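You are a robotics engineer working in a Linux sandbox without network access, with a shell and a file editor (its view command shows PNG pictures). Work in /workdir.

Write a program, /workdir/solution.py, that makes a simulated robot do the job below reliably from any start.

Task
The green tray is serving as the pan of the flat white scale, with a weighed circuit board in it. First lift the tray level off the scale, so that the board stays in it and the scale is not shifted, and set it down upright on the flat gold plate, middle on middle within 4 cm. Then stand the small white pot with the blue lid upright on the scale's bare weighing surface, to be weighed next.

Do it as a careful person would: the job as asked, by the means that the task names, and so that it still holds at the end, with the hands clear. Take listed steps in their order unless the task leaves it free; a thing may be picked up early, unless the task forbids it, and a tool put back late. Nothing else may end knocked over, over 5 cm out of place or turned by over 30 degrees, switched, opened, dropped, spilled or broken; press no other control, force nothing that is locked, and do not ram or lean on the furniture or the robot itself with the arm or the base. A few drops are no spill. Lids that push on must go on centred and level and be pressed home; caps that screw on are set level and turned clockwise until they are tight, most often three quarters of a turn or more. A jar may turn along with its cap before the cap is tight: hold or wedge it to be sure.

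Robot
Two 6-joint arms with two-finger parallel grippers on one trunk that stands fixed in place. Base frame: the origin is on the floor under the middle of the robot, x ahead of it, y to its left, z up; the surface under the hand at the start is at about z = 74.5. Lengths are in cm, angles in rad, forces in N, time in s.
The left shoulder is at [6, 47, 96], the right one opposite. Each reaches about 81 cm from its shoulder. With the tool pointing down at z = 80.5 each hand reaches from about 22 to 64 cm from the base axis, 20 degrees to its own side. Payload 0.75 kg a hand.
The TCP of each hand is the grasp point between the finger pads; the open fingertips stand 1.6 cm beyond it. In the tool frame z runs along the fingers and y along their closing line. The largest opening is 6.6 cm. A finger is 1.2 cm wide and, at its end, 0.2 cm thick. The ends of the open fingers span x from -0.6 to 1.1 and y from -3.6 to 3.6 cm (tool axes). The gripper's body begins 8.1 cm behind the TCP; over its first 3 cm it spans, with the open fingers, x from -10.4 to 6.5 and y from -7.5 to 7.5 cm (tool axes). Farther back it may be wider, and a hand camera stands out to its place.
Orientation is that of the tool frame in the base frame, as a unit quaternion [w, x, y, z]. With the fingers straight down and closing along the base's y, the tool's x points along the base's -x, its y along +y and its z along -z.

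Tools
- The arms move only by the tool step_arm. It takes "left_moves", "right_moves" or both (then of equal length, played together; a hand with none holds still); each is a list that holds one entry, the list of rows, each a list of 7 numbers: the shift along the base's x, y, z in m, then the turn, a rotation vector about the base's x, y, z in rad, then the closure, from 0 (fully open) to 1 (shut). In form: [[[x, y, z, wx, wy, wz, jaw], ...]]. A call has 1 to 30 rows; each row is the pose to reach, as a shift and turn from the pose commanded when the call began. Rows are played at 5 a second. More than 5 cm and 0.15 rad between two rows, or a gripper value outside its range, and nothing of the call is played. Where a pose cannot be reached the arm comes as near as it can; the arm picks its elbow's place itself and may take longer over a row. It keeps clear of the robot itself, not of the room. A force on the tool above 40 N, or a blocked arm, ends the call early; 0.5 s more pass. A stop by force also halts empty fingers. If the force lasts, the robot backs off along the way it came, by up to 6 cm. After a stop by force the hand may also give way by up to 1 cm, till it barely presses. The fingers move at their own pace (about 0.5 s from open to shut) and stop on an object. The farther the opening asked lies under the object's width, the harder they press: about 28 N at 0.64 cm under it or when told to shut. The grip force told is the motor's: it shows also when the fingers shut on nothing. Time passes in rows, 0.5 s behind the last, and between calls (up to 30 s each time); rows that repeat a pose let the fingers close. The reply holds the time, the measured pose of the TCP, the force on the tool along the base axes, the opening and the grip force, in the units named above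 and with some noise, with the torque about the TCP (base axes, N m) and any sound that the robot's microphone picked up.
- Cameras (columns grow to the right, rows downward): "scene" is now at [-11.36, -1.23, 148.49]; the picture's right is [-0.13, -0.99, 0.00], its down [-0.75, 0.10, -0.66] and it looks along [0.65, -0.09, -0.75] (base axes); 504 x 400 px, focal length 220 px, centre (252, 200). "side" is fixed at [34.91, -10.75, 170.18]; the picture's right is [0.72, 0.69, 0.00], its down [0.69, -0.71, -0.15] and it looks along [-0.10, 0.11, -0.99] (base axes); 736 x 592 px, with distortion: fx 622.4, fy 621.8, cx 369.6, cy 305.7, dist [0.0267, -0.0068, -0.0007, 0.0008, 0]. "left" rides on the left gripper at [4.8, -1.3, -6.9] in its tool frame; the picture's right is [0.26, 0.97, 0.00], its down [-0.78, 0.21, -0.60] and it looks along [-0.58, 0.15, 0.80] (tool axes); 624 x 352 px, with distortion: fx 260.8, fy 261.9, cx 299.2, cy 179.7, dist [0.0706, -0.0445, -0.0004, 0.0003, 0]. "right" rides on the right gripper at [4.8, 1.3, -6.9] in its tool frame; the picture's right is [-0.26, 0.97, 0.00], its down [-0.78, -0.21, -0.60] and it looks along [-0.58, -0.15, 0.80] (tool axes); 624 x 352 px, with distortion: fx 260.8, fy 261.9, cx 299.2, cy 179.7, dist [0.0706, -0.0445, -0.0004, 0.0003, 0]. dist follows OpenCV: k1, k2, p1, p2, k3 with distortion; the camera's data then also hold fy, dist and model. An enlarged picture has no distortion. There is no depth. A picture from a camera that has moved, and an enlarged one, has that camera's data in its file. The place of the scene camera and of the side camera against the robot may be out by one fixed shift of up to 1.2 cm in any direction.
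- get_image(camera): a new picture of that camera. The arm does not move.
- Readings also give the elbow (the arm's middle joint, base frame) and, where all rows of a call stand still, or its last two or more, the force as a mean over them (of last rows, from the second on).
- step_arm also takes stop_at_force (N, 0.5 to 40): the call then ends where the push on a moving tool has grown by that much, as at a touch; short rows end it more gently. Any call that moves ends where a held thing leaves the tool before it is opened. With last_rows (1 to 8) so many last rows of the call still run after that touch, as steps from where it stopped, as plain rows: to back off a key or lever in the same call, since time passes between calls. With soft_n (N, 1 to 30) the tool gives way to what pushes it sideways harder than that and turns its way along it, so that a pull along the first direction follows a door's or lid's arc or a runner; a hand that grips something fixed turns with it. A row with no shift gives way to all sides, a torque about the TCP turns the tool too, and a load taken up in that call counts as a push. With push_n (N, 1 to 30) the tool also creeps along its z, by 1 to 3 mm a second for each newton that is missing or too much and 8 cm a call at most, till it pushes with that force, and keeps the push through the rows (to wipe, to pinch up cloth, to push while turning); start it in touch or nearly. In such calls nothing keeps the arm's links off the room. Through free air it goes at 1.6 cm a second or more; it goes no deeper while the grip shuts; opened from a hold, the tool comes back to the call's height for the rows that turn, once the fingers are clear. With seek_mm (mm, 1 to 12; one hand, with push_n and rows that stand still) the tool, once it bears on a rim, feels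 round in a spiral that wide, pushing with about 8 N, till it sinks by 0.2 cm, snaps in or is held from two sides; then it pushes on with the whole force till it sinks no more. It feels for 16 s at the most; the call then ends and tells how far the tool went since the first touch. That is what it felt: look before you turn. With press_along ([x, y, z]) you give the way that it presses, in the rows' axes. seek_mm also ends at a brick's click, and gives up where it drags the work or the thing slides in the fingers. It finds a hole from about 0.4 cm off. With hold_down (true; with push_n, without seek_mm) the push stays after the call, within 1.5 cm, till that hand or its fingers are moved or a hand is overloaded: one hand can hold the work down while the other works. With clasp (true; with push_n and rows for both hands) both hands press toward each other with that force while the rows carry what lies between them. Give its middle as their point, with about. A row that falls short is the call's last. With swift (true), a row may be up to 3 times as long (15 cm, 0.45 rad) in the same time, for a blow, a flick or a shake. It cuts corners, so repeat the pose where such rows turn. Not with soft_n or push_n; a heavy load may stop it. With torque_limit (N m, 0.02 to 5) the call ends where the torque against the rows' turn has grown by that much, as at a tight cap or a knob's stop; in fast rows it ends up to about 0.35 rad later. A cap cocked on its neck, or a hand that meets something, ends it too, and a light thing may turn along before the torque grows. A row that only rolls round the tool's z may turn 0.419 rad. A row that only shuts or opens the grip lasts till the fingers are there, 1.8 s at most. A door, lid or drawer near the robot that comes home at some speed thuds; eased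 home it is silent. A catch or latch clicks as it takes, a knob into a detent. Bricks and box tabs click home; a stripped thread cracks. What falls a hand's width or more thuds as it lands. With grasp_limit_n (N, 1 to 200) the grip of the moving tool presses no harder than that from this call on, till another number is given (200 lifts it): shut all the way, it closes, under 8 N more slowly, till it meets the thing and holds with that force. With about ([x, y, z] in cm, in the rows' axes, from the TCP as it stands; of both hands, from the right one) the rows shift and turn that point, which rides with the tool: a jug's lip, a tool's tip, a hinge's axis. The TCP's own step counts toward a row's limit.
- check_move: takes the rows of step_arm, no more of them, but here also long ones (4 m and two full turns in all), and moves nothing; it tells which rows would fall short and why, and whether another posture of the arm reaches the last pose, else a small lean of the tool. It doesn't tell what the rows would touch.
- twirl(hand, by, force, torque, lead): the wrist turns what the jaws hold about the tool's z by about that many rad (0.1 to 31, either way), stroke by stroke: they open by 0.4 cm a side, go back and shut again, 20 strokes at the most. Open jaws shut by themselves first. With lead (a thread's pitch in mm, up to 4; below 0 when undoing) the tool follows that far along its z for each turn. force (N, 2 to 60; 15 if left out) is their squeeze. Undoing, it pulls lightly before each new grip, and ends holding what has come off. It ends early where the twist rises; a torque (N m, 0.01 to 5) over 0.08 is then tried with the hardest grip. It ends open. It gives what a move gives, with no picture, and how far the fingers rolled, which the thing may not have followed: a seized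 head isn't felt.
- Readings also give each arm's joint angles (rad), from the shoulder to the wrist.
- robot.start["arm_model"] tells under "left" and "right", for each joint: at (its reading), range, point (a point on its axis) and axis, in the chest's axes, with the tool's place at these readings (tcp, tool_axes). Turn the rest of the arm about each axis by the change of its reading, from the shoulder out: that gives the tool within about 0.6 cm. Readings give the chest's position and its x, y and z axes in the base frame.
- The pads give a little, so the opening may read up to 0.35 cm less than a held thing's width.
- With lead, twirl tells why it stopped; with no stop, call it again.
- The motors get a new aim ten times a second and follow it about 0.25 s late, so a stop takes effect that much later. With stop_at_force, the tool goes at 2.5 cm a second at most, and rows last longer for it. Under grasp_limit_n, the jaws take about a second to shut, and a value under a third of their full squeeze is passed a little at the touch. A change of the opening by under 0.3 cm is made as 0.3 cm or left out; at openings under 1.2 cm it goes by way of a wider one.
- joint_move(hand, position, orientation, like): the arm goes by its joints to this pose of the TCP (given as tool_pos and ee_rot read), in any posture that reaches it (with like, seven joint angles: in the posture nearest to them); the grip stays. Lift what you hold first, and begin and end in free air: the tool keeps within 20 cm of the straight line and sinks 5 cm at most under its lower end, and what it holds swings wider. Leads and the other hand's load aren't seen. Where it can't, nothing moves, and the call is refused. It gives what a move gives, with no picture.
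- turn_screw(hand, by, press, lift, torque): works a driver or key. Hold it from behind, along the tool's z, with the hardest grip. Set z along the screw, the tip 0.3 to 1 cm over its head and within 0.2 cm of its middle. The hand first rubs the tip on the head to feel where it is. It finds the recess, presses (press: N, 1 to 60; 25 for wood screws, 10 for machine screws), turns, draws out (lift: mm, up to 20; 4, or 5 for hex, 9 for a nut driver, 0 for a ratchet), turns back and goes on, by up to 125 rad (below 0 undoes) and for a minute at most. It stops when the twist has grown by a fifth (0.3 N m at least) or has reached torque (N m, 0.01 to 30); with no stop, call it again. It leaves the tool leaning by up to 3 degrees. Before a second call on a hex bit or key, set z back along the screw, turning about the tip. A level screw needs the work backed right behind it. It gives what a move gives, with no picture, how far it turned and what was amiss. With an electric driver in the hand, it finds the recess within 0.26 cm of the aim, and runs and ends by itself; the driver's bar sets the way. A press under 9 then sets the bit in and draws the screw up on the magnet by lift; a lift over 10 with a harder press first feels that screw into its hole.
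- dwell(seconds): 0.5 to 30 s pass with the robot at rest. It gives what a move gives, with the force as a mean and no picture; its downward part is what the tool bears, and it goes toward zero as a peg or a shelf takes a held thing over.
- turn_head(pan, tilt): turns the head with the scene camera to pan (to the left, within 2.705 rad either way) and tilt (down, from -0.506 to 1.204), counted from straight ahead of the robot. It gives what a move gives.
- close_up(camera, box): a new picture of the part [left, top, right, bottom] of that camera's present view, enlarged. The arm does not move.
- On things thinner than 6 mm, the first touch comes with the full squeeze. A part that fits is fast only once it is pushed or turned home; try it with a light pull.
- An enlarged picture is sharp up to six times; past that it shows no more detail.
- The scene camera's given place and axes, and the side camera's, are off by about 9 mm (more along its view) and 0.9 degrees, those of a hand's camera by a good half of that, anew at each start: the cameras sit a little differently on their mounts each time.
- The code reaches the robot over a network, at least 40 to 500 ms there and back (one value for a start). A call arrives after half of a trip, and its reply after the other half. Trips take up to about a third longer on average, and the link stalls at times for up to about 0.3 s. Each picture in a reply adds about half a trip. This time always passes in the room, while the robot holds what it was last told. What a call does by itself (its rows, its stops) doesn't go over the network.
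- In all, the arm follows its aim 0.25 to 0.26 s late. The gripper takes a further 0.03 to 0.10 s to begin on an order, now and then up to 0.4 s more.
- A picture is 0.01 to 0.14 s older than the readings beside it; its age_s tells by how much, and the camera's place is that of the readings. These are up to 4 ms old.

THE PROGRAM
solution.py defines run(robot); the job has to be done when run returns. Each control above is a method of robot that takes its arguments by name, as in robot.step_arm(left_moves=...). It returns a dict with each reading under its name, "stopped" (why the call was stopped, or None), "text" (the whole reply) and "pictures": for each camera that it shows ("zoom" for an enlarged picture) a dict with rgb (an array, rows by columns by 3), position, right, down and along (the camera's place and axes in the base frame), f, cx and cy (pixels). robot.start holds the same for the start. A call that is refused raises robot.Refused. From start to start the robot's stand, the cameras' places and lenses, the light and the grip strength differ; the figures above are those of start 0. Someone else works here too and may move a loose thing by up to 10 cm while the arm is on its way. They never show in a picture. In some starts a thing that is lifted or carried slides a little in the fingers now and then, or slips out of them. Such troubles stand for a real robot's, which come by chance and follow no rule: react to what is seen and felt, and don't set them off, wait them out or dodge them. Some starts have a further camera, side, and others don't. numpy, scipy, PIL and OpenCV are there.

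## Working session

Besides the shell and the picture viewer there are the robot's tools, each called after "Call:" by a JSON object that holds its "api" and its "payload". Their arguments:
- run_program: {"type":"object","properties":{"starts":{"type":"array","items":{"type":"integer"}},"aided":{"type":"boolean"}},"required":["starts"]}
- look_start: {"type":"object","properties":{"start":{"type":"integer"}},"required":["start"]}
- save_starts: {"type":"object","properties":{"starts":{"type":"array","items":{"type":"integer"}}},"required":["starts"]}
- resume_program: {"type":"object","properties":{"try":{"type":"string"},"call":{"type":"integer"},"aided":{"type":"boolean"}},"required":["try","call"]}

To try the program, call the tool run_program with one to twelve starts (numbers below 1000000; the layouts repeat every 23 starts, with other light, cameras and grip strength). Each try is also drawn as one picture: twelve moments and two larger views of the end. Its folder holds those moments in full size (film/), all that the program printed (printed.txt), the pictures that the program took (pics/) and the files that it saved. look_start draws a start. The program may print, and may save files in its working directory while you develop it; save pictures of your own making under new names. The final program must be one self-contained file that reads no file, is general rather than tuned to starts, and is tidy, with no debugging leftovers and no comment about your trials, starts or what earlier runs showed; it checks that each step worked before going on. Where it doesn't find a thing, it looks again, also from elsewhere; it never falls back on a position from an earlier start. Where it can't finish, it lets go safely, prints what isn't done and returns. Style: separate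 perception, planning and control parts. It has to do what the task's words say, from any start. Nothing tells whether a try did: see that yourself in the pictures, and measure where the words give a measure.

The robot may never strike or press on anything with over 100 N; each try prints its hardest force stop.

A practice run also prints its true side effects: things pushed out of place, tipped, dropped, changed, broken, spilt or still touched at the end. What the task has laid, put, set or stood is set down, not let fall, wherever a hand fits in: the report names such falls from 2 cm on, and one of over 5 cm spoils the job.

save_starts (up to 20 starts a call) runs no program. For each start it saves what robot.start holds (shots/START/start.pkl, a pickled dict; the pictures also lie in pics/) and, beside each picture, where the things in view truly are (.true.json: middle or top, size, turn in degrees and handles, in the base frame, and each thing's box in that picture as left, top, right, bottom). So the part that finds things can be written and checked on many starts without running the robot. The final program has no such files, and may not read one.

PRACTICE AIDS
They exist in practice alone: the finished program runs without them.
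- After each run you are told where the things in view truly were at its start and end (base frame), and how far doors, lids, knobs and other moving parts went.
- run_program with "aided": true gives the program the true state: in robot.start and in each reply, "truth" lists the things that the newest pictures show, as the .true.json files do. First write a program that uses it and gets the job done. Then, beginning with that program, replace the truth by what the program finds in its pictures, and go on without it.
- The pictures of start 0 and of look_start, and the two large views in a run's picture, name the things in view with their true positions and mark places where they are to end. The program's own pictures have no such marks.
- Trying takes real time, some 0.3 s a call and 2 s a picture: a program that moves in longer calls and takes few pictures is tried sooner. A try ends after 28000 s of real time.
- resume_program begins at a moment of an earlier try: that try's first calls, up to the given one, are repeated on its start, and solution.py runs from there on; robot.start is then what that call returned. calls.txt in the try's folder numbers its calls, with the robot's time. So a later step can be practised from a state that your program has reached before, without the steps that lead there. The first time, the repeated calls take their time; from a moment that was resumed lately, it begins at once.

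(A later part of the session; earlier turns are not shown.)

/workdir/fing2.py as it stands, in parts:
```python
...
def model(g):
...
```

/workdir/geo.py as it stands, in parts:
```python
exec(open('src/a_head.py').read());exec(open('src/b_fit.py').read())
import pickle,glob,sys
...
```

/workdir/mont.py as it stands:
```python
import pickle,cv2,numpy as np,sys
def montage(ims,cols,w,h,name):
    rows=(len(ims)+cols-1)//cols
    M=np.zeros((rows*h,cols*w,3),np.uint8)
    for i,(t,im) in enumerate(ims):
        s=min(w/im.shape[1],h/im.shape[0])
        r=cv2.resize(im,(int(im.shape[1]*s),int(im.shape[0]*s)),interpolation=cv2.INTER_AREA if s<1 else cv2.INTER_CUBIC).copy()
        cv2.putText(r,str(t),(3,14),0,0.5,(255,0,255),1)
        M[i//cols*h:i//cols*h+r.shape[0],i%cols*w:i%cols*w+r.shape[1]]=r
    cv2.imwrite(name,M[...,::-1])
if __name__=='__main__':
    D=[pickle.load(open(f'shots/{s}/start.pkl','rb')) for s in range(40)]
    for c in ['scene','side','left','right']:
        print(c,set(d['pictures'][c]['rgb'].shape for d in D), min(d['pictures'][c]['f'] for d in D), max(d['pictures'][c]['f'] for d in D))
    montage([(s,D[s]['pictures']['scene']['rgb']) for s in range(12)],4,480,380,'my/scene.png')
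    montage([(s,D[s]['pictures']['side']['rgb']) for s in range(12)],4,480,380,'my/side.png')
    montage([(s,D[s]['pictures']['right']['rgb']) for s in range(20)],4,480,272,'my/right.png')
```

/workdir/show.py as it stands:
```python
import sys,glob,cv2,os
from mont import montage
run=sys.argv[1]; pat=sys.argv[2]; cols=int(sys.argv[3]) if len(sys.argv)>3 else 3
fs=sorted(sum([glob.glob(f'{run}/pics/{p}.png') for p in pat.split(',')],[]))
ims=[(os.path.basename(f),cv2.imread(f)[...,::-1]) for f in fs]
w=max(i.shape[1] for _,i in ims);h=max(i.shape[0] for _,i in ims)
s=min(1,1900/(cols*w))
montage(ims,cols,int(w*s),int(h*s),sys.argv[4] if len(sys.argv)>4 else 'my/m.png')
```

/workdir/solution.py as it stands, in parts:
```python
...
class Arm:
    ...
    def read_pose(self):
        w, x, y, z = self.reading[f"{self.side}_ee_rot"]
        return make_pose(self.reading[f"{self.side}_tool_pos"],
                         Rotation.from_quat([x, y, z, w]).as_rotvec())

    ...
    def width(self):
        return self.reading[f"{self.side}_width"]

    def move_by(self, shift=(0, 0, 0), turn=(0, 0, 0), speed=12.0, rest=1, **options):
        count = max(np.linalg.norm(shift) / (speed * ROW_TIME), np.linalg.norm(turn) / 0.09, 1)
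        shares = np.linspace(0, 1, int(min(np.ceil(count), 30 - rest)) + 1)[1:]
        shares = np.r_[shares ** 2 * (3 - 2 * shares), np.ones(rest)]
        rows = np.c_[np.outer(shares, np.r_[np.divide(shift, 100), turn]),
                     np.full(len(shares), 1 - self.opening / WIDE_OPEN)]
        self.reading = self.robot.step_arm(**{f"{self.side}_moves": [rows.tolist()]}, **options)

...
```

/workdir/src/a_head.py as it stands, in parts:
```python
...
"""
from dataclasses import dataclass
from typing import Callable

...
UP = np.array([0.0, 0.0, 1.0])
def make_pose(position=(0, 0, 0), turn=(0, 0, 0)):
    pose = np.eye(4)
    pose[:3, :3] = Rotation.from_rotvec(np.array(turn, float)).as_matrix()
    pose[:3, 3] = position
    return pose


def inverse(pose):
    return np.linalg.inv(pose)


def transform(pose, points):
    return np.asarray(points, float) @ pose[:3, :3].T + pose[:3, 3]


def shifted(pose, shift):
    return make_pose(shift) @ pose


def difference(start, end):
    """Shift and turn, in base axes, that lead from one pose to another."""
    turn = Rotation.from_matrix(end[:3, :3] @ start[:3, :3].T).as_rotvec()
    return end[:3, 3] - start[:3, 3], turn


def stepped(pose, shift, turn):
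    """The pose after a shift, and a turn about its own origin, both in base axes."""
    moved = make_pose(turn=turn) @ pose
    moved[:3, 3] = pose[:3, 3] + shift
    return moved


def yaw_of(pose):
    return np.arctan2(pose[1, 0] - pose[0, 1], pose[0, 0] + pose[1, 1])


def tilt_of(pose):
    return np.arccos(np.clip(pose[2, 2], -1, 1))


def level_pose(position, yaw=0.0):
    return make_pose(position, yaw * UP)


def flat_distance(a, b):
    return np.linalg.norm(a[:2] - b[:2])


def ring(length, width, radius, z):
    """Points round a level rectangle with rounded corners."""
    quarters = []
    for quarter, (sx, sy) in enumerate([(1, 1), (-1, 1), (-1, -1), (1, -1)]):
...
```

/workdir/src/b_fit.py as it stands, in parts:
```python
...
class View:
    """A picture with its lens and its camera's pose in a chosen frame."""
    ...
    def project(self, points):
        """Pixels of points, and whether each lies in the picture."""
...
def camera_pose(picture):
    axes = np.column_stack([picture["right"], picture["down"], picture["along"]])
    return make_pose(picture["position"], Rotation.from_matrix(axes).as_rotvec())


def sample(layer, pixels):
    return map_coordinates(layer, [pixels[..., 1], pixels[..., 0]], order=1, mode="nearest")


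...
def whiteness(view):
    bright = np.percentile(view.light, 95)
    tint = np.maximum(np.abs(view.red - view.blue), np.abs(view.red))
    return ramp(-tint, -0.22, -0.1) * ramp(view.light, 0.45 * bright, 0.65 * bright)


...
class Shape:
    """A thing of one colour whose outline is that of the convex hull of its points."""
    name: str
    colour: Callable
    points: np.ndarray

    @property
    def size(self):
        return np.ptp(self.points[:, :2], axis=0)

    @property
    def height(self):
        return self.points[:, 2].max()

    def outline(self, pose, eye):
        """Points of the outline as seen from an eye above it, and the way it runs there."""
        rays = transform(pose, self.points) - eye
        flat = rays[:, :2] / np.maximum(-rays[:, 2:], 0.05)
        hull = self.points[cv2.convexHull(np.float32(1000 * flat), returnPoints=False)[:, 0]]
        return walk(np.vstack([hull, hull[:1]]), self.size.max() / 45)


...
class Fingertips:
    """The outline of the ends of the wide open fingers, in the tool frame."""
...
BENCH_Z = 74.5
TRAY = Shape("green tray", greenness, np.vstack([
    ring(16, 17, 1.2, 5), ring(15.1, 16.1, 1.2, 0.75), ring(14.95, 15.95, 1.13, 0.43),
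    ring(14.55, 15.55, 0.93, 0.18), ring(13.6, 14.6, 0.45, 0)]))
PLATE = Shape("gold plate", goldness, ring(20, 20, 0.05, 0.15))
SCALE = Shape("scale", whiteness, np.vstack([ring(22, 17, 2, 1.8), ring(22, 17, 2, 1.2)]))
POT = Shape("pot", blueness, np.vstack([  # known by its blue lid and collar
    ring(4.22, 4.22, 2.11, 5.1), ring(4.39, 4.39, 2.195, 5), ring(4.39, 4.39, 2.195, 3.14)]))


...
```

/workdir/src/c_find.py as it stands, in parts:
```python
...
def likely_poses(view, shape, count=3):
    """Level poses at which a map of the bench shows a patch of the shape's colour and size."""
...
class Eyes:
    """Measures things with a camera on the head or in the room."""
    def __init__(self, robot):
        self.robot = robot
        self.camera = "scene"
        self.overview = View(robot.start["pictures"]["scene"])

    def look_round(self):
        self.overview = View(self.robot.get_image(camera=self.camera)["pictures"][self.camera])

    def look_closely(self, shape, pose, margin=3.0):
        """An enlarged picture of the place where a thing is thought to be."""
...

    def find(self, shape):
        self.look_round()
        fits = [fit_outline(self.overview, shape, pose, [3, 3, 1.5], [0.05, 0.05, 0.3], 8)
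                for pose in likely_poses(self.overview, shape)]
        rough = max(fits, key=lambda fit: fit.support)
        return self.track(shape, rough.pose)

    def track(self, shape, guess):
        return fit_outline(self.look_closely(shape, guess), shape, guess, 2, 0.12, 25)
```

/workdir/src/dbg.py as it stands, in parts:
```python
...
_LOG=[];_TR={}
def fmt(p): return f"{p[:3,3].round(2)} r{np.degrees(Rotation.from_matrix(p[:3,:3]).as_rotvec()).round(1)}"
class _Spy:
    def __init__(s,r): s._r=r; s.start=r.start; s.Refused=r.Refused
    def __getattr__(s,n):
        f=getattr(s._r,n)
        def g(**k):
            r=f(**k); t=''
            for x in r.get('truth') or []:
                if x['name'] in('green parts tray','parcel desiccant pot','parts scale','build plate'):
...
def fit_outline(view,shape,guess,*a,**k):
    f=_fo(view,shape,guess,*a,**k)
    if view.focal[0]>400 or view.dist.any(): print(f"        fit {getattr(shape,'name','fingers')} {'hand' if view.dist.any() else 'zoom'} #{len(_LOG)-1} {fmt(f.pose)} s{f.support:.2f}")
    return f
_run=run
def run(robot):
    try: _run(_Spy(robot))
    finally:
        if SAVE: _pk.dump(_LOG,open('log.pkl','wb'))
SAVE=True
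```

```bash
cd /workdir; head -76 runs/005_start3/printed.txt; python3 show.py runs/005_start3 '0[3-9]*zoom' 3 my/a.png
```

```text
      get_image  TRUE tray [42.0, 5.0, 78.8] y-90 t0 z76.3 TRUE plate [37.0, -16.0, 74.8] y-90 t1 z74.3 TRUE pot [37.0, 23.0, 76.9] y-90 t0 z74.5 TRUE scale [40.0, 5.0, 75.4] y-90 t0 z74.5
        fit green tray zoom #1 [40.79  3.95 76.18] r[ 0.5  0.9 -0.4] s1.00
        fit gold plate zoom #3 [ 37.57 -17.04  74.39] r[ 0.4  1.1 -0.5] s0.92
  2.8 r by [ 1.7  8.3 -4.8] [ 7. -5. -1.] -> [34.62, -4.73, 93.9] [ 6.  -4.7 -0.8] F[-10. -18.  -2.] w6.6 g0.0  
        fit fingers hand #4 [ 0.4   0.02 -0.66] r[-0.2  0.   0.3] s0.83
        fit green tray hand #4 [42.1   3.59 75.4 ] r[ 1.4  5.9 -3.6] s0.73
   err [-2.42  0.2   0.22] [-0.93 -4.98  3.24]
  5.0 r by [ 8.6 -0.1 -9.9] [ 1.  5. -3.] -> [43.03, -4.61, 83.97] [ 6.9 -0.2 -4.1] F[-19. -19.   0.] w3.6 g0.0  
        fit green tray hand #5 [40.83  4.36 76.22] r[ 0.3  0.9 -0.7] s0.53
   err [-2.4  -0.23  0.15] [-0.78 -4.95  3.57]
  7.0 r by [ 0.2  0.6 -4.4] [-0.  0. -0.] -> [43.42, -4.17, 79.65] [ 7.2 -0.3 -4.8] F[-6. -8.  5.] w3.6 g0.0  
        fit green tray hand #6 [40.79  3.92 76.19] r[ 0.5  0.9 -0.5] s0.39
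   err [-2.39 -0.2   0.14] [-0.78 -4.94  3.64]
  8.6 r by [0. 0. 0.] [0. 0. 0.] -> [43.45, -4.12, 79.64] [ 7.3 -0.3 -4.8] F[-6. -8.  6.] w0.22 g33.1   TRUE tray [42.0, 4.9, 78.8] y-90 t0 z76.3
        fit green tray zoom #7 [40.81  3.88 76.17] r[ 0.8  0.9 -0.4] s0.79
 10.0 r by [0.  0.  1.1] [0. 0. 0.] -> [43.3, -4.29, 79.66] [ 6.8  0.  -4.7] F[-8. -8. -2.] w0.22 g32.8   TRUE tray [41.8, 4.7, 78.8] y-90 t0 z76.3
        fit green tray zoom #8 [40.61  3.68 76.14] r[ 0.6  1.  -0. ] s0.79
 11.4 r by [0.  0.  1.1] [0. 0. 0.] -> [43.06, -4.54, 79.71] [ 6.   0.8 -4.7] F[-2. -3. -7.] w0.22 g32.6   TRUE tray [41.6, 4.5, 78.9] y-90 t1 z76.3
        fit green tray zoom #9 [40.37  3.42 76.21] r[ 0.5  1.4 -0.2] s0.78
 12.8 r by [0.  0.  1.1] [0. 0. 0.] -> [42.88, -4.7, 79.99] [ 5.3  1.4 -4.8] F[ -0.  -2. -10.] w0.22 g33.2   TRUE tray [41.4, 4.3, 79.1] y-90 t1 z76.3
        fit green tray zoom #10 [40.21  3.21 76.4 ] r[-0.2  2.1 -0.5] s0.77
 14.2 r by [0.  0.  1.1] [0. 0. 0.] -> [42.83, -4.72, 80.93] [ 5.   1.6 -4.8] F[ -2.  -3. -10.] w0.22 g32.8   TRUE tray [41.4, 4.3, 79.9] y-90 t2 z77.0
        fit green tray zoom #11 [40.17  3.16 77.21] r[-0.9  2.3 -0.5] s0.77
 15.6 r by [0.5 0.7 0.8] [ 1. -1.  0.] -> [43.49, -3.98, 82.03] [ 6.2  0.3 -4.7] F[-4. -6. -8.] w0.22 g32.1   TRUE tray [42.1, 5.0, 81.1] y-90 t0 z78.6
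        fit green tray zoom #12 [40.9   3.94 78.51] r[ 0.1  0.9 -0.6] s0.80
 19.4 r by [ -3.3 -21.   -0.3] [-0. -1.  1.] -> [40.24, -24.22, 83.31] [ 7.6 -0.5 -3.9] F[16. 11. -7.] w0.22 g32.7   TRUE tray [38.7, -15.6, 82.5] y-88 t0 z80.0
        fit green tray zoom #13 [ 37.41 -16.65  79.81] r[0.  0.5 0.9] s0.83
 21.4 r by [ 0.  -0.4 -4. ] [ 0.  1. -1.] -> [40.71, -24.37, 80.96] [ 9.2 -2.2 -4.9] F[4. 3. 5.] w0.22 g33.5   TRUE tray [39.3, -15.7, 80.4] y-89 t3 z77.4
        fit green tray zoom #14 [ 37.99 -16.68  77.69] r[ 1.7 -1.1 -0.1] s0.83
 22.6 r by [ 0.   0.  -0.5] [0. 0. 0.] -> [40.69, -24.44, 80.57] [ 9.3 -2.4 -5. ] F[3. 3. 6.] w0.22 g33.1   TRUE tray [39.3, -15.7, 80.0] y-89 t3 z77.0
 23.6 r by [ 0.   0.  -0.5] [0. 0. 0.] -> [40.63, -24.53, 79.97] [ 9.2 -2.2 -5.2] F[2. 2. 5.] w0.22 g32.8   TRUE tray [39.2, -15.8, 79.4] y-89 t3 z76.4
 24.6 r by [ 0.   0.  -0.5] [0. 0. 0.] -> [40.7, -24.5, 79.48] [ 9.3 -2.3 -5.2] F[3. 2. 4.] w0.22 g33.0   TRUE tray [39.3, -15.8, 79.0] y-89 t3 z75.9
 25.6 r by [ 0.   0.  -0.5] [0. 0. 0.] -> [40.71, -24.51, 78.95] [ 9.2 -2.2 -5.2] F[2. 2. 5.] w0.22 g32.8   TRUE tray [39.2, -15.8, 78.4] y-89 t3 z75.4
 26.6 r by [ 0.   0.  -0.5] [0. 0. 0.] -> [40.71, -24.49, 78.55] [ 9.2 -2.2 -5.2] F[3. 2. 5.] w0.22 g32.7   TRUE tray [39.3, -15.8, 78.0] y-89 t3 z75.0
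 27.6 r by [ 0.   0.  -0.5] [0. 0. 0.] -> [40.78, -24.49, 78.2] [ 9.4 -2.4 -5.2] F[5. 3. 8.] w0.22 g33.1   TRUE tray [39.3, -15.7, 77.7] y-89 t2 z74.7
 28.6 r by [ 0.   0.  -0.5] [0. 0. 0.] -> [40.84, -24.45, 77.87] [ 9.5 -2.5 -5.3] F[-0. -1. 12.] w0.22 g32.7   TRUE tray [39.4, -15.7, 77.4] y-89 t2 z74.6
 29.6 r by [ 0.   0.  -0.5] [0. 0. 0.] -> [40.96, -24.35, 77.85] [ 9.8 -3.  -5.2] F[-0. -0. 19.] w0.22 g33.1   TRUE tray [39.4, -15.6, 77.4] y-89 t2 z74.6
        fit green tray zoom #15 [ 38.01 -16.31  77.81] r[ 2.4 -1.2  0.5] s0.30
 31.2 r by [0. 0. 0.] [0. 0. 0.] -> [40.71, -24.49, 77.03] [ 9.3 -2.2 -5.3] F[2. 2. 5.] w2.54 g0.1   TRUE tray [39.5, -15.5, 77.2] y-89 t1 z74.6
 33.2 r by [ 0.  -0.5  6. ] [0. 0. 0.] -> [39.92, -25.3, 81.24] [ 8.3 -0.1 -5.2] F[ -3.  -1. -11.] w2.54 g0.0  
 35.6 r by [  0. -10.  14.] [0. 0. 0.] -> [40.52, -34.88, 95.4] [ 8.9  0.  -5.5] F[ -1.   1. -10.] w2.54 g0.0  
        fit scale zoom #17 [38.87  3.98 74.27] r[ 0.3  1.  -0.4] s1.00
        fit pot zoom #19 [36.07 22.07 74.52] r[  0.7  -0.2 -63.1] s1.00
 38.9 l by [ -4.5   1.7 -15.6] [-0. -0. -0.] -> [32.01, 22.3, 89.51] [ 0.   0.  -0.1] F[ 7. -3.  3.] w6.6 g0.0  
        fit fingers hand #20 [ 0.12  0.25 -0.48] r[ 0.1 -0.  -0.3] s1.00
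        fit pot hand #20 [36.9  23.49 74.19] r[ 0.  0. -0.] s1.00
   err [-0.83 -1.42  0.33] [-0. -0.  0.]
 40.8 l by [ 4.9  1.2 -7.4] [0. 0. 0.] -> [36.26, 23.46, 82.18] [0.  0.1 0.1] F[-11.   7.   5.] w6.6 g0.0  
 41.8 l by [ 0.6  0.  -0.1] [ 0. -0. -0.] -> [37.1, 23.46, 82.07] [-0.2 -0.2  0.1] F[-12.   8.   4.] w6.6 g0.1  
        fit pot hand #21 [36.28 21.76 74.75] r[-0. -0. -0.] s1.00
   err [-1.03 -1.11  0.11] [0.01 0.   0.  ]
 43.6 l by [ 0.  -0.3 -3.1] [ 0.  0. -0.] -> [37.5, 23.15, 79.34] [-0.5 -0.6  0.1] F[2. 0. 6.] w6.6 g0.0  
 44.6 l by [-0.4  0.  -0.3] [ 0.  1. -0.] -> [37.23, 23.13, 79.04] [-0.1 -0.2 -0.3] F[ 1. -0.  4.] w6.6 g0.0  
        fit pot hand #22 [36.08 22.1  74.58] r[-0.  0.  0.] s1.00
   err [-1.05 -1.13  0.05] [ 0.01 -0.    0.  ]
 47.4 l by [0. 0. 0.] [0. 0. 0.] -> [37.19, 23.14, 78.97] [ 0.  -0.2 -0.3] F[-1.  0.  7.] w4.28 g12.8 grasp_limit_n=15   TRUE pot [37.0, 22.9, 76.9] y-90 t0 z74.5
        fit pot hand #23 [36.09 22.01 74.49] r[-0.  0. -0.] s0.98
   err [-1.07 -1.08  0.08] [ 0.02 -0.    0.  ]
        fit pot zoom #24 [36.11 21.92 74.5 ] r[-1.  -1.2  0.2] s0.57
 49.6 l by [0.  0.  2.5] [0. 0. 0.] -> [36.43, 23.68, 79.82] [ 1.6  1.9 -0.3] F[  2.  -1. -11.] w4.28 g12.9   TRUE pot [36.2, 23.6, 77.7] y-90 t2 z75.2
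 50.6 l by [ 0.   0.  -0.5] [0. 0. 0.] -> [36.53, 23.57, 79.81] [ 1.3  1.6 -0.3] F[-1.  1. -3.] w4.28 g13.1   TRUE pot [36.3, 23.5, 77.7] y-90 t2 z75.2
 51.6 l by [ 0.   0.  -0.5] [0. 0. 0.] -> [36.75, 23.43, 79.82] [ 0.9  1.  -0.3] F[-3.  2.  1.] w4.28 g12.7   TRUE pot [36.6, 23.3, 77.7] y-90 t1 z75.3
 52.6 l by [ 0.   0.  -0.5] [0. 0. 0.] -> [36.96, 23.26, 79.83] [ 0.5  0.3 -0.3] F[-2.  1.  5.] w4.28 g12.5   TRUE pot [36.8, 23.1, 77.7] y-90 t1 z75.3
 53.6 l by [ 0.   0.  -0.5] [0. 0. 0.] -> [37.0, 23.23, 79.31] [ 0.5  0.3 -0.3] F[-2.  3.  6.] w4.28 g12.7   TRUE pot [36.8, 23.1, 77.2] y-90 t1 z74.8
 54.6 l by [ 0.   0.  -0.5] [0. 0. 0.] -> [37.1, 23.14, 78.98] [ 0.2  0.1 -0.5] F[ 1. -1.  8.] w4.28 g12.4   TRUE pot [36.9, 23.0, 76.9] y-90 t0 z74.5
 55.6 l by [ 0.   0.  -0.5] [0. 0. 0.] -> [37.24, 23.04, 78.97] [-0.1 -0.3 -0.3] F[-4.  3. 17.] w4.28 g12.5   TRUE pot [37.0, 22.9, 76.9] y-90 t0 z74.5
 56.6 l by [ 0.   0.  -0.5] [0. 0. 0.] -> [37.36, 22.96, 78.84] [-0.3 -0.6 -0.5] F[-6.  4. 22.] w4.31 g13.2   TRUE pot [37.1, 22.8, 76.9] y-89 t0 z74.5
 58.0 l by [0. 0. 0.] [0. 0. 0.] -> [37.18, 23.05, 77.89] [ 0.  -0.1 -0.5] F[ 3. -2.  6.] w6.6 g0.0   TRUE pot [37.1, 22.7, 76.9] y-89 t0 z74.5
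 59.0 l by [-0.   0.1 -0. ] [-0.  0.  0.] -> [37.12, 23.09, 77.78] [ 0.   0.1 -0.3] F[1. 0. 6.] w6.6 g0.0  
        fit pot hand #25 [36.24 21.86 74.52] r[-0.  0. -0.] s1.00
   err [-1.23 -0.87  0.08] [ 0.02 -0.02  0.  ]
 61.2 l by [0. 0. 0.] [0. 0. 0.] -> [37.09, 23.12, 77.75] [0.1 0.1 0. ] F[-1.  0.  6.] w5.05 g12.3 grasp_limit_n=15   TRUE pot [37.1, 22.9, 76.9] y-89 t0 z74.5
        fit pot hand #26 [36.05 22.27 74.53] r[-0.  0.  0.] s0.97
   err [-1.21 -1.07  0.08] [ 0.04 -0.02  0.  ]
        fit pot zoom #27 [36.28 22.01 74.45] r[ 0.2 -0.8  0.2] s0.64
 63.0 l by [0. 0. 0.] [0. 0. 0.] -> [37.05, 23.17, 77.68] [0.2 0.3 0. ] F[-2.  1.  3.] w6.57 g0.1   TRUE pot [37.2, 23.3, 76.9] y-90 t0 z74.5
```

View /workdir/my/a.png

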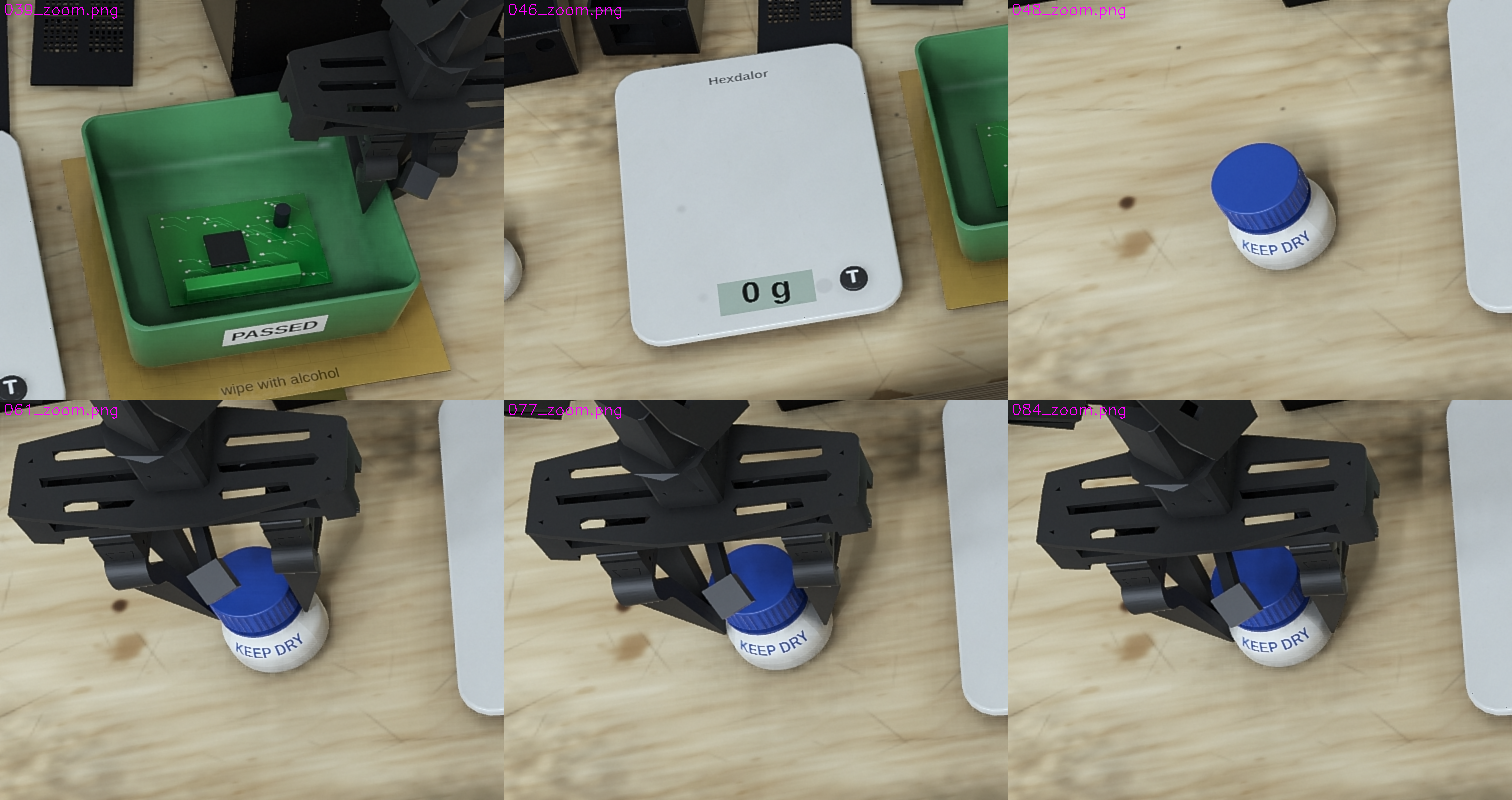

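```bash
cd /workdir; python3 - <<'E'
s=open('src/b_fit.py').read()
s=s.replace('''    """A thing of one colour whose outline is that of the convex hull of its points."""
    name: str
    colour: Callable
    points: np.ndarray
''','''    """A thing, known by a part of one colour: the convex hull of its points."""
    name: str
    colour: Callable
    points: np.ndarray
    plain_points: np.ndarray = field(default_factory=lambda: np.empty((0, 3)))
''').replace('''    def outline(self, pose, eye):
        """Points of''','''    def lowest(self, pose):
        return transform(pose, np.vstack([self.points, self.plain_points]))[:, 2].min()

    def outline(self, pose, eye):
        """Points of''').replace('''POT = Shape("pot", blueness, np.vstack([  # known by its blue lid and collar
    ring(4.22, 4.22, 2.11, 5.1), ring(4.39, 4.39, 2.195, 5), ring(4.39, 4.39, 2.195, 3.14)]))
''','''POT = Shape("pot", blueness, np.vstack([circle(2.11, 5.1), circle(2.195, 5), circle(2.195, 3.14)]),
            np.vstack([circle(2.3, 0), circle(2.6, 0.4), circle(2.6, 1.7), circle(2, 3)]))
''')
open('src/b_fit.py','w').write(s)
s=open('src/a_head.py').read()
s=s.replace("import dataclass","import dataclass, field")+'''def circle(radius, z):
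    return ring(2 * radius, 2 * radius, radius, z)


'''
s=s.replace('''def flat_distance(a, b):
    return np.linalg.norm(a[:2] - b[:2])
''','''def flat_distance(a, b):
    return np.linalg.norm(a[:2, 3] - b[:2, 3])


def angle_between(a, b):
    return np.arccos(np.clip((np.sum(a[:3, :3] * b[:3, :3]) - 1) / 2, -1, 1))
''').replace('''Rotation

# ---''','''Rotation


class Trouble(Exception):
    """A step did not go as planned; the robot has to let go and look again."""


# ---''',1)
open('src/a_head.py','w').write(s)
s=open('src/c_find.py').read()
s=s[:s.index("    def find(self")]+'''    def find(self, shape):
        """The pose of a thing anywhere on the bench, or None."""
        self.look_round()
        fits = [fit_outline(self.overview, shape, pose, [3, 3, 1.5], [0.05, 0.05, 0.3], 8)
                for pose in likely_poses(self.overview, shape)]
        for rough in sorted(fits, key=lambda fit: -fit.support):
            pose = self.track(shape, rough.pose)
            if pose is not None:
                return pose
        return None

    def track(self, shape, guess):
        """The pose of a thing that is near the guess, or None."""
        view = self.look_closely(shape, guess)
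        fit = fit_outline(view, shape, guess, 2, 0.12, 25)
        if fit.support < 0.45:
            return None
        return display_to_front(view, fit.pose) if shape is SCALE else fit.pose


def display_to_front(view, scale):
    """The scale's pose, turned so that its display and its button lie toward -x."""
    strip = np.array([[x, y, SCALE.height] for x in (-9, -8, -7) for y in np.linspace(-6, 6, 25)])
    white = whiteness(view)
    return min((scale, scale @ level_pose(0, np.pi)),
               key=lambda pose: sample(white, view.project(transform(pose, strip))[0]).mean())


'''
open('src/c_find.py','w').write(s)
E
cat > src/d_plan.py <<'E'
# ----------------------------------------------------------------------------------------
# Planning
# ----------------------------------------------------------------------------------------

FINGERS_DOWN = make_pose(turn=[0, np.pi, 0])
WIDE_OPEN = 6.6
WALL_SLOPE = 0.1
PAN_MIDDLE = np.array([1.8, 0.0, SCALE.height])  # the weighing surface, behind the display


def tray_grips():
    """Tool poses, in the tray's frame, that pinch the middle of a wall."""
    for quarter, flip, lean in product(range(4), (0, np.pi), (0, 0.2, -0.2, 0.4, -0.4)):
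        wall = make_pose([0, 0.33 - TRAY.size[1 - quarter % 2] / 2, 3.6], [WALL_SLOPE, 0, 0])
        yield (level_pose(0, quarter * np.pi / 2) @ wall @ make_pose(turn=[0, lean, 0])
               @ level_pose(0, flip) @ FINGERS_DOWN)


def pot_grips():
    """Tool poses, in the pot's frame, that close across its middle."""
    for yaw, lean in product(np.radians(range(0, 360, 15)), (0, 0.25, -0.25)):
        yield (level_pose(3.6 * UP, yaw) @ make_pose(turn=[0, lean, 0]) @ FINGERS_DOWN
               @ make_pose([-0.2, 0, -1.2]))


def tray_goal(tray, plate):
    """The tray on the middle of the plate, squared to it by the smallest turn."""
    quarters = np.round(yaw_of(inverse(plate) @ tray) / (np.pi / 2))
    return plate @ level_pose(PLATE.height * UP, quarters * np.pi / 2)


def pot_goal(pot, scale):
    return scale @ level_pose(PAN_MIDDLE, yaw_of(inverse(scale) @ pot))


@dataclass
class Step:
    """One thing to be set on another, and how it is to be handled."""
    thing: Shape
    base: Shape
    goal: Callable
    grips: Callable
    look_from: tuple  # where the hand's camera has a good view, in the gripping tool's axes
    depth: float  # how far behind the grip the fingers are clear of the thing
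    opening: float
    squeeze: float
    held_width: tuple
    tolerance: float


STEPS = [
    Step(TRAY, PLATE, tray_goal, tray_grips, look_from=(5, 0, -14), depth=4.5, opening=3.4,
         squeeze=200, held_width=(0.1, 0.9), tolerance=2.5),
    Step(POT, SCALE, pot_goal, pot_grips, look_from=(4, 0, -10), depth=3.3, opening=WIDE_OPEN,
         squeeze=18, held_width=(3.6, 5.6), tolerance=2.5),
]


def spare_reach(model, chest, tool):
    """How much farther the arm's wrist could get from its shoulder with the tool there."""
    shoulder, elbow, wrist = (np.array(model["point"][joint]) for joint in (1, 3, 5))
    length = np.linalg.norm(elbow - shoulder) + np.linalg.norm(wrist - elbow)
    needed = transform(tool, -np.linalg.norm(model["tcp"] - wrist) * UP)
    return length - np.linalg.norm(needed - chest - shoulder)


def plan_grip(start, step, thing, goal):
    """The arm and the grip that keep the hand most upright and well within reach."""
    def cost(choice):
        side, grip = choice
        tools = thing @ grip @ make_pose(step.look_from), thing @ grip, goal @ grip
        spare = min(spare_reach(start["arm_model"][side], start["chest position"], tool)
                    for tool in tools)
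        awkward = sum(angle_between(tool, FINGERS_DOWN) + tilt_of(tool @ FINGERS_DOWN) ** 2
                      for tool in tools[1:])
        return awkward + 0.3 * max(0, 3.5 - spare) ** 2 - 0.01 * spare

    return min(product(("left", "right"), step.grips()), key=cost)


def is_in_place(step, thing, goal):
    return (flat_distance(thing, goal) < step.tolerance
            and abs(thing[2, 3] - goal[2, 3]) < 1.0 and tilt_of(inverse(goal) @ thing) < 0.1)


def parking_pose(side):
    return shifted(FINGERS_DOWN, [30, 34 if side == "left" else -34, BENCH_Z + 24])


E
sed -i 's/^from typing import Callable/from itertools import product\nfrom typing import Callable/' src/a_head.py
cat > src/e_arm.py <<'E'
# ----------------------------------------------------------------------------------------
# Control: one arm
# ----------------------------------------------------------------------------------------

ROW_TIME = 0.2
MAX_ROWS = 30
FAST, STEADY, SLOW = 14.0, 7.0, 4.0  # cm a second
TRAVEL_Z = BENCH_Z + 15


class Arm:
    """An arm whose readings are put right by what its own camera sees."""

    def __init__(self, robot, side):
        self.robot, self.side = robot, side
        self.reading = robot.start
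        self.opening = WIDE_OPEN
        self.error = np.zeros(3), np.zeros(3)
        self.mount = inverse(self.read_pose) @ camera_pose(robot.start["pictures"][side])
        self.mount_known = False

    @property
    def read_pose(self):
        w, x, y, z = self.reading[f"{self.side}_ee_rot"]
        return make_pose(self.reading[f"{self.side}_tool_pos"],
                         Rotation.from_quat([x, y, z, w]).as_rotvec())

    @property
    def pose(self):
        return stepped(self.read_pose, *self.error)

    @property
    def width(self):
        return self.reading[f"{self.side}_width"]

    @property
    def upward_force(self):
        return self.reading[f"{self.side}_force"][2]

    def move_by(self, shift=(0, 0, 0), turn=(0, 0, 0), speed=FAST, rest=1, **options):
        """A straight move that starts and ends softly."""
        count = max(np.linalg.norm(shift) / (speed * ROW_TIME), np.linalg.norm(turn) / 0.09, 1)
        shares = np.linspace(0, 1, int(np.ceil(count)) + 1)
        shares = np.r_[shares ** 2 * (3 - 2 * shares), np.ones(rest)]
        for first in range(1, len(shares), MAX_ROWS):
            part = shares[first:first + MAX_ROWS] - shares[first - 1]
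            rows = np.c_[np.outer(part, np.r_[np.divide(shift, 100), turn]),
                         np.full(len(part), 1 - self.opening / WIDE_OPEN)]
            self.reading = self.robot.step_arm(**{f"{self.side}_moves": [rows.tolist()]}, **options)
            if self.reading["stopped"]:
                raise Trouble(f"the {self.side} arm was stopped: {self.reading['stopped']}")

    def move_to(self, target, speed=FAST, within=np.inf):
        """Goes to a pose, making up for what the soft joints fall short; gives the miss."""
        for _ in range(3):
            self.move_by(*difference(self.pose, target), speed)
            miss = np.linalg.norm(difference(self.pose, target)[0])
            if miss < within or self.upward_force > BLOCKED_FORCE:
                break
        return miss

    def set_opening(self, opening, **options):
        self.opening = opening
        self.move_by(rest=2, **options)

    def rise(self):
        if self.pose[2, 3] < TRAVEL_Z - 3:
            self.move_to(shifted(self.pose, (TRAVEL_Z - self.pose[2, 3]) * UP), within=3)

    def park(self):
        self.rise()
        self.opening = WIDE_OPEN
        if flat_distance(self.pose, parking_pose(self.side)) > 5:
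            self.move_to(parking_pose(self.side))

    def look(self):
        """The view of the hand's camera, placed by where it sees the fingertips."""
        picture = self.robot.get_image(camera=self.side)["pictures"][self.side]
        if not self.mount_known and self.width > WIDE_OPEN - 0.1:
            fit = fit_outline(View(picture, self.mount), Fingertips(), np.eye(4), 0.6, 0.006, 30)
            if fit.support > 0.6:
                self.mount, self.mount_known = inverse(fit.pose) @ self.mount, True
        return View(picture, self.pose @ self.mount)

    def correct(self, seen, known):
        """Takes note that a thing which the hand sees at one pose is known to be at another."""
        self.error = difference(self.read_pose, known @ inverse(seen) @ self.pose)


# ----------------------------------------------------------------------------------------
# Control: taking a thing, carrying it and setting it down
# ----------------------------------------------------------------------------------------

BLOCKED_FORCE = 20.0
CLEARANCE = 1.5
ATTEMPTS = 6


class Transfer:
    """One attempt at a step. It raises Trouble as soon as a check fails."""

    def __init__(self, eyes, arm, step, thing, base, grip):
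        self.eyes, self.arm, self.step = eyes, arm, step
        self.shape, self.thing, self.base, self.grip = step.thing, thing, base, grip
        self.in_hand = inverse(grip)

    @property
    def held(self):
        return self.arm.pose @ self.in_hand

    def approach(self):
        arm, tool = self.arm, self.thing @ self.grip
        arm.opening = WIDE_OPEN
        arm.move_to(tool @ make_pose(self.step.look_from))
        self.check_unmoved(self.eyes.track(self.shape, self.thing))
        self.sight(2.0, 0.08, 45, least_support=0.5)
        if not arm.mount_known:
            raise Trouble(f"the {arm.side} camera does not see the fingertips")
        arm.opening = self.step.opening
        arm.move_to(tool @ make_pose(-self.step.depth * UP), within=0.8)
        self.check_unmoved(self.observe(self.thing))
        self.sight(0.5, 0.01, 20, least_support=0.3)
        if arm.move_to(tool, SLOW, within=0.35) > 0.8:
            raise Trouble(f"the fingers did not get round the {self.shape.name}")
        self.check_unmoved(self.observe(self.thing))

    def sight(self, shift_doubt, turn_doubt, reach, least_support):
        if self.shape is POT:
            turn_doubt = 0.002
        fit = fit_outline(self.arm.look(), self.shape, self.thing, shift_doubt, turn_doubt, reach)
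        if fit.support < least_support:
            raise Trouble(f"the hand does not see the {self.shape.name} where it was")
        self.arm.correct(fit.pose, self.thing)

    def observe(self, guess):
        if self.shape is TRAY:
            return self.eyes.track(TRAY, guess)
        fit = fit_outline(self.arm.look(), POT, guess, 1.0, [0.1, 0.1, 0.002], 35)
        return fit.pose if fit.support > 0.5 else None

    def check_unmoved(self, seen):
        if seen is None or flat_distance(seen, self.thing) > 1.5:
            raise Trouble(f"the {self.shape.name} is no longer where it was")

    def check_hold(self):
        thinnest, thickest = self.step.held_width
        seen = self.observe(self.held)
        if seen is None or not thinnest < self.arm.width < thickest:
            raise Trouble(f"the {self.shape.name} is not in the fingers")
        self.in_hand = inverse(self.arm.pose) @ seen

    def take(self):
        self.arm.set_opening(0, grasp_limit_n=self.step.squeeze)
        self.check_hold()

    def bring_to(self, pose, speed):
        self.arm.move_to(pose @ inverse(self.in_hand), speed)
        self.check_hold()

    def lift(self):
        goal = self.step.goal(self.held, self.base)
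        self.height = max(self.thing[2, 3], goal[2, 3]) + CLEARANCE
        raised = goal @ level_pose(0, yaw_of(inverse(goal) @ self.held))
        raised[:3, 3] = *self.held[:2, 3], self.height + 0.3
        for _ in range(6):
            self.bring_to(raised, SLOW)
            if self.shape.lowest(self.held) > self.height - 0.6:
                return
        raise Trouble(f"the {self.shape.name} does not come up")

    def carry(self):
        for stride in [3] + [8] * 10:
            seen = self.eyes.track(self.step.base, self.base)
            if seen is None:
                seen = self.eyes.find(self.step.base)
            if seen is not None:
                self.base = seen
            above = self.step.goal(self.held, self.base)
            above[2, 3] = self.height
            distance = flat_distance(self.held, above)
            if distance < 1.2:
                return
            shift, turn = difference(above, self.held)
            left = max(0, 1 - stride / distance)
            self.bring_to(stepped(above, left * shift * (1 - UP), left * turn * UP), STEADY)
        raise Trouble(f"the arm does not get over the {self.step.base.name}")

    def set_down(self):
        goal = self.step.goal(self.held, self.base)
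        for _ in range(3):
            if self.held[2, 3] - goal[2, 3] > 1.2:
                self.bring_to(shifted(goal, 0.7 * UP), SLOW)
        self.lower(goal[2, 3])

    def lower(self, floor):
        for _ in range(24):
            before = self.arm.pose[2, 3]
            self.arm.move_by(-0.4 * UP, speed=SLOW)
            stalled = before - self.arm.pose[2, 3] < 0.15
            near = self.shape.lowest(self.held) < floor + 0.4
            if stalled and (near or self.arm.upward_force > BLOCKED_FORCE):
                self.arm.move_by(0.7 * UP, speed=SLOW)
                return
        raise Trouble(f"the {self.shape.name} does not touch down")

    def release(self):
        self.arm.set_opening(self.step.opening)
        self.arm.move_to(self.arm.pose @ make_pose(-(self.step.depth + 3) * UP), STEADY, within=3)

    def run(self):
        try:
            self.approach()
            self.take()
            self.lift()
            self.carry()
            self.set_down()
        except Trouble:
            if self.arm.opening == 0 and self.arm.width > self.step.held_width[0]:
                self.arm.set_opening(0)
                if self.arm.width > self.step.held_width[0]:
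                    self.lower(self.base[2, 3])
            raise
        finally:
            self.release()


class Job:
    def __init__(self, robot):
        self.robot = robot
        self.eyes = Eyes(robot)
        self.arms = {side: Arm(robot, side) for side in ("left", "right")}

    def locate(self, shape):
        pose = self.eyes.find(shape)
        if pose is None:
            for arm in self.arms.values():
                arm.park()
            pose = self.eyes.find(shape)
        if pose is None:
            raise Trouble(f"the {shape.name} is not to be seen")
        return pose

    def do(self, step):
        for attempt in range(ATTEMPTS + 1):
            try:
                base, thing = self.locate(step.base), self.locate(step.thing)
                if step.thing is POT:
                    local = (inverse(base) @ thing)[:3, 3]
                    on_scale = np.all(np.abs(local[:2]) < SCALE.size / 2)
                    print("pot local", local, tilt_of(inverse(base) @ thing))
                    thing = base @ level_pose([*local[:2], SCALE.height * on_scale])
                goal = step.goal(thing, base)
                if is_in_place(step, thing, goal):
                    return True
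                if attempt == ATTEMPTS:
                    break
                side, grip = plan_grip(self.robot.start, step, thing, goal)
                self.arms["left" if side == "right" else "right"].park()
                Transfer(self.eyes, self.arms[side], step, thing, base, grip).run()
                self.arms[side].park()
            except Trouble as trouble:
                print(f"Looking again: {trouble}.")
        return False


def run(robot):
    job = Job(robot)
    for step in STEPS:
        if not job.do(step):
            print("NOT DONE", step.thing.name)
            return
    print("Done.")
E
cat > mk.sh <<'E'
#!/bin/sh
cd /workdir; cat src/a_head.py src/b_fit.py src/c_find.py src/d_plan.py src/e_arm.py "$@" > solution.py; python3 -c "import solution"
E
chmod +x mk.sh; python3 - <<'E'
s=open('src/dbg.py').read()
s=s.replace('''    try: _run(_Spy(robot))
    finally:
''','''    import io,contextlib
    buf=io.StringIO()
    try:
        with contextlib.redirect_stdout(buf): _run(_Spy(robot))
    finally:
        open('trace.txt','w').write(buf.getvalue()); print(*[l for l in buf.getvalue().splitlines() if l[:1].isupper()],sep='\\n')
''')
open('src/dbg.py','w').write(s)
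E
./mk.sh src/dbg.py; df -h /workdir
```

```text
Filesystem      Size  Used Avail Use% Mounted on
/dev/vda        252G  1.8G   80G   3% /
```

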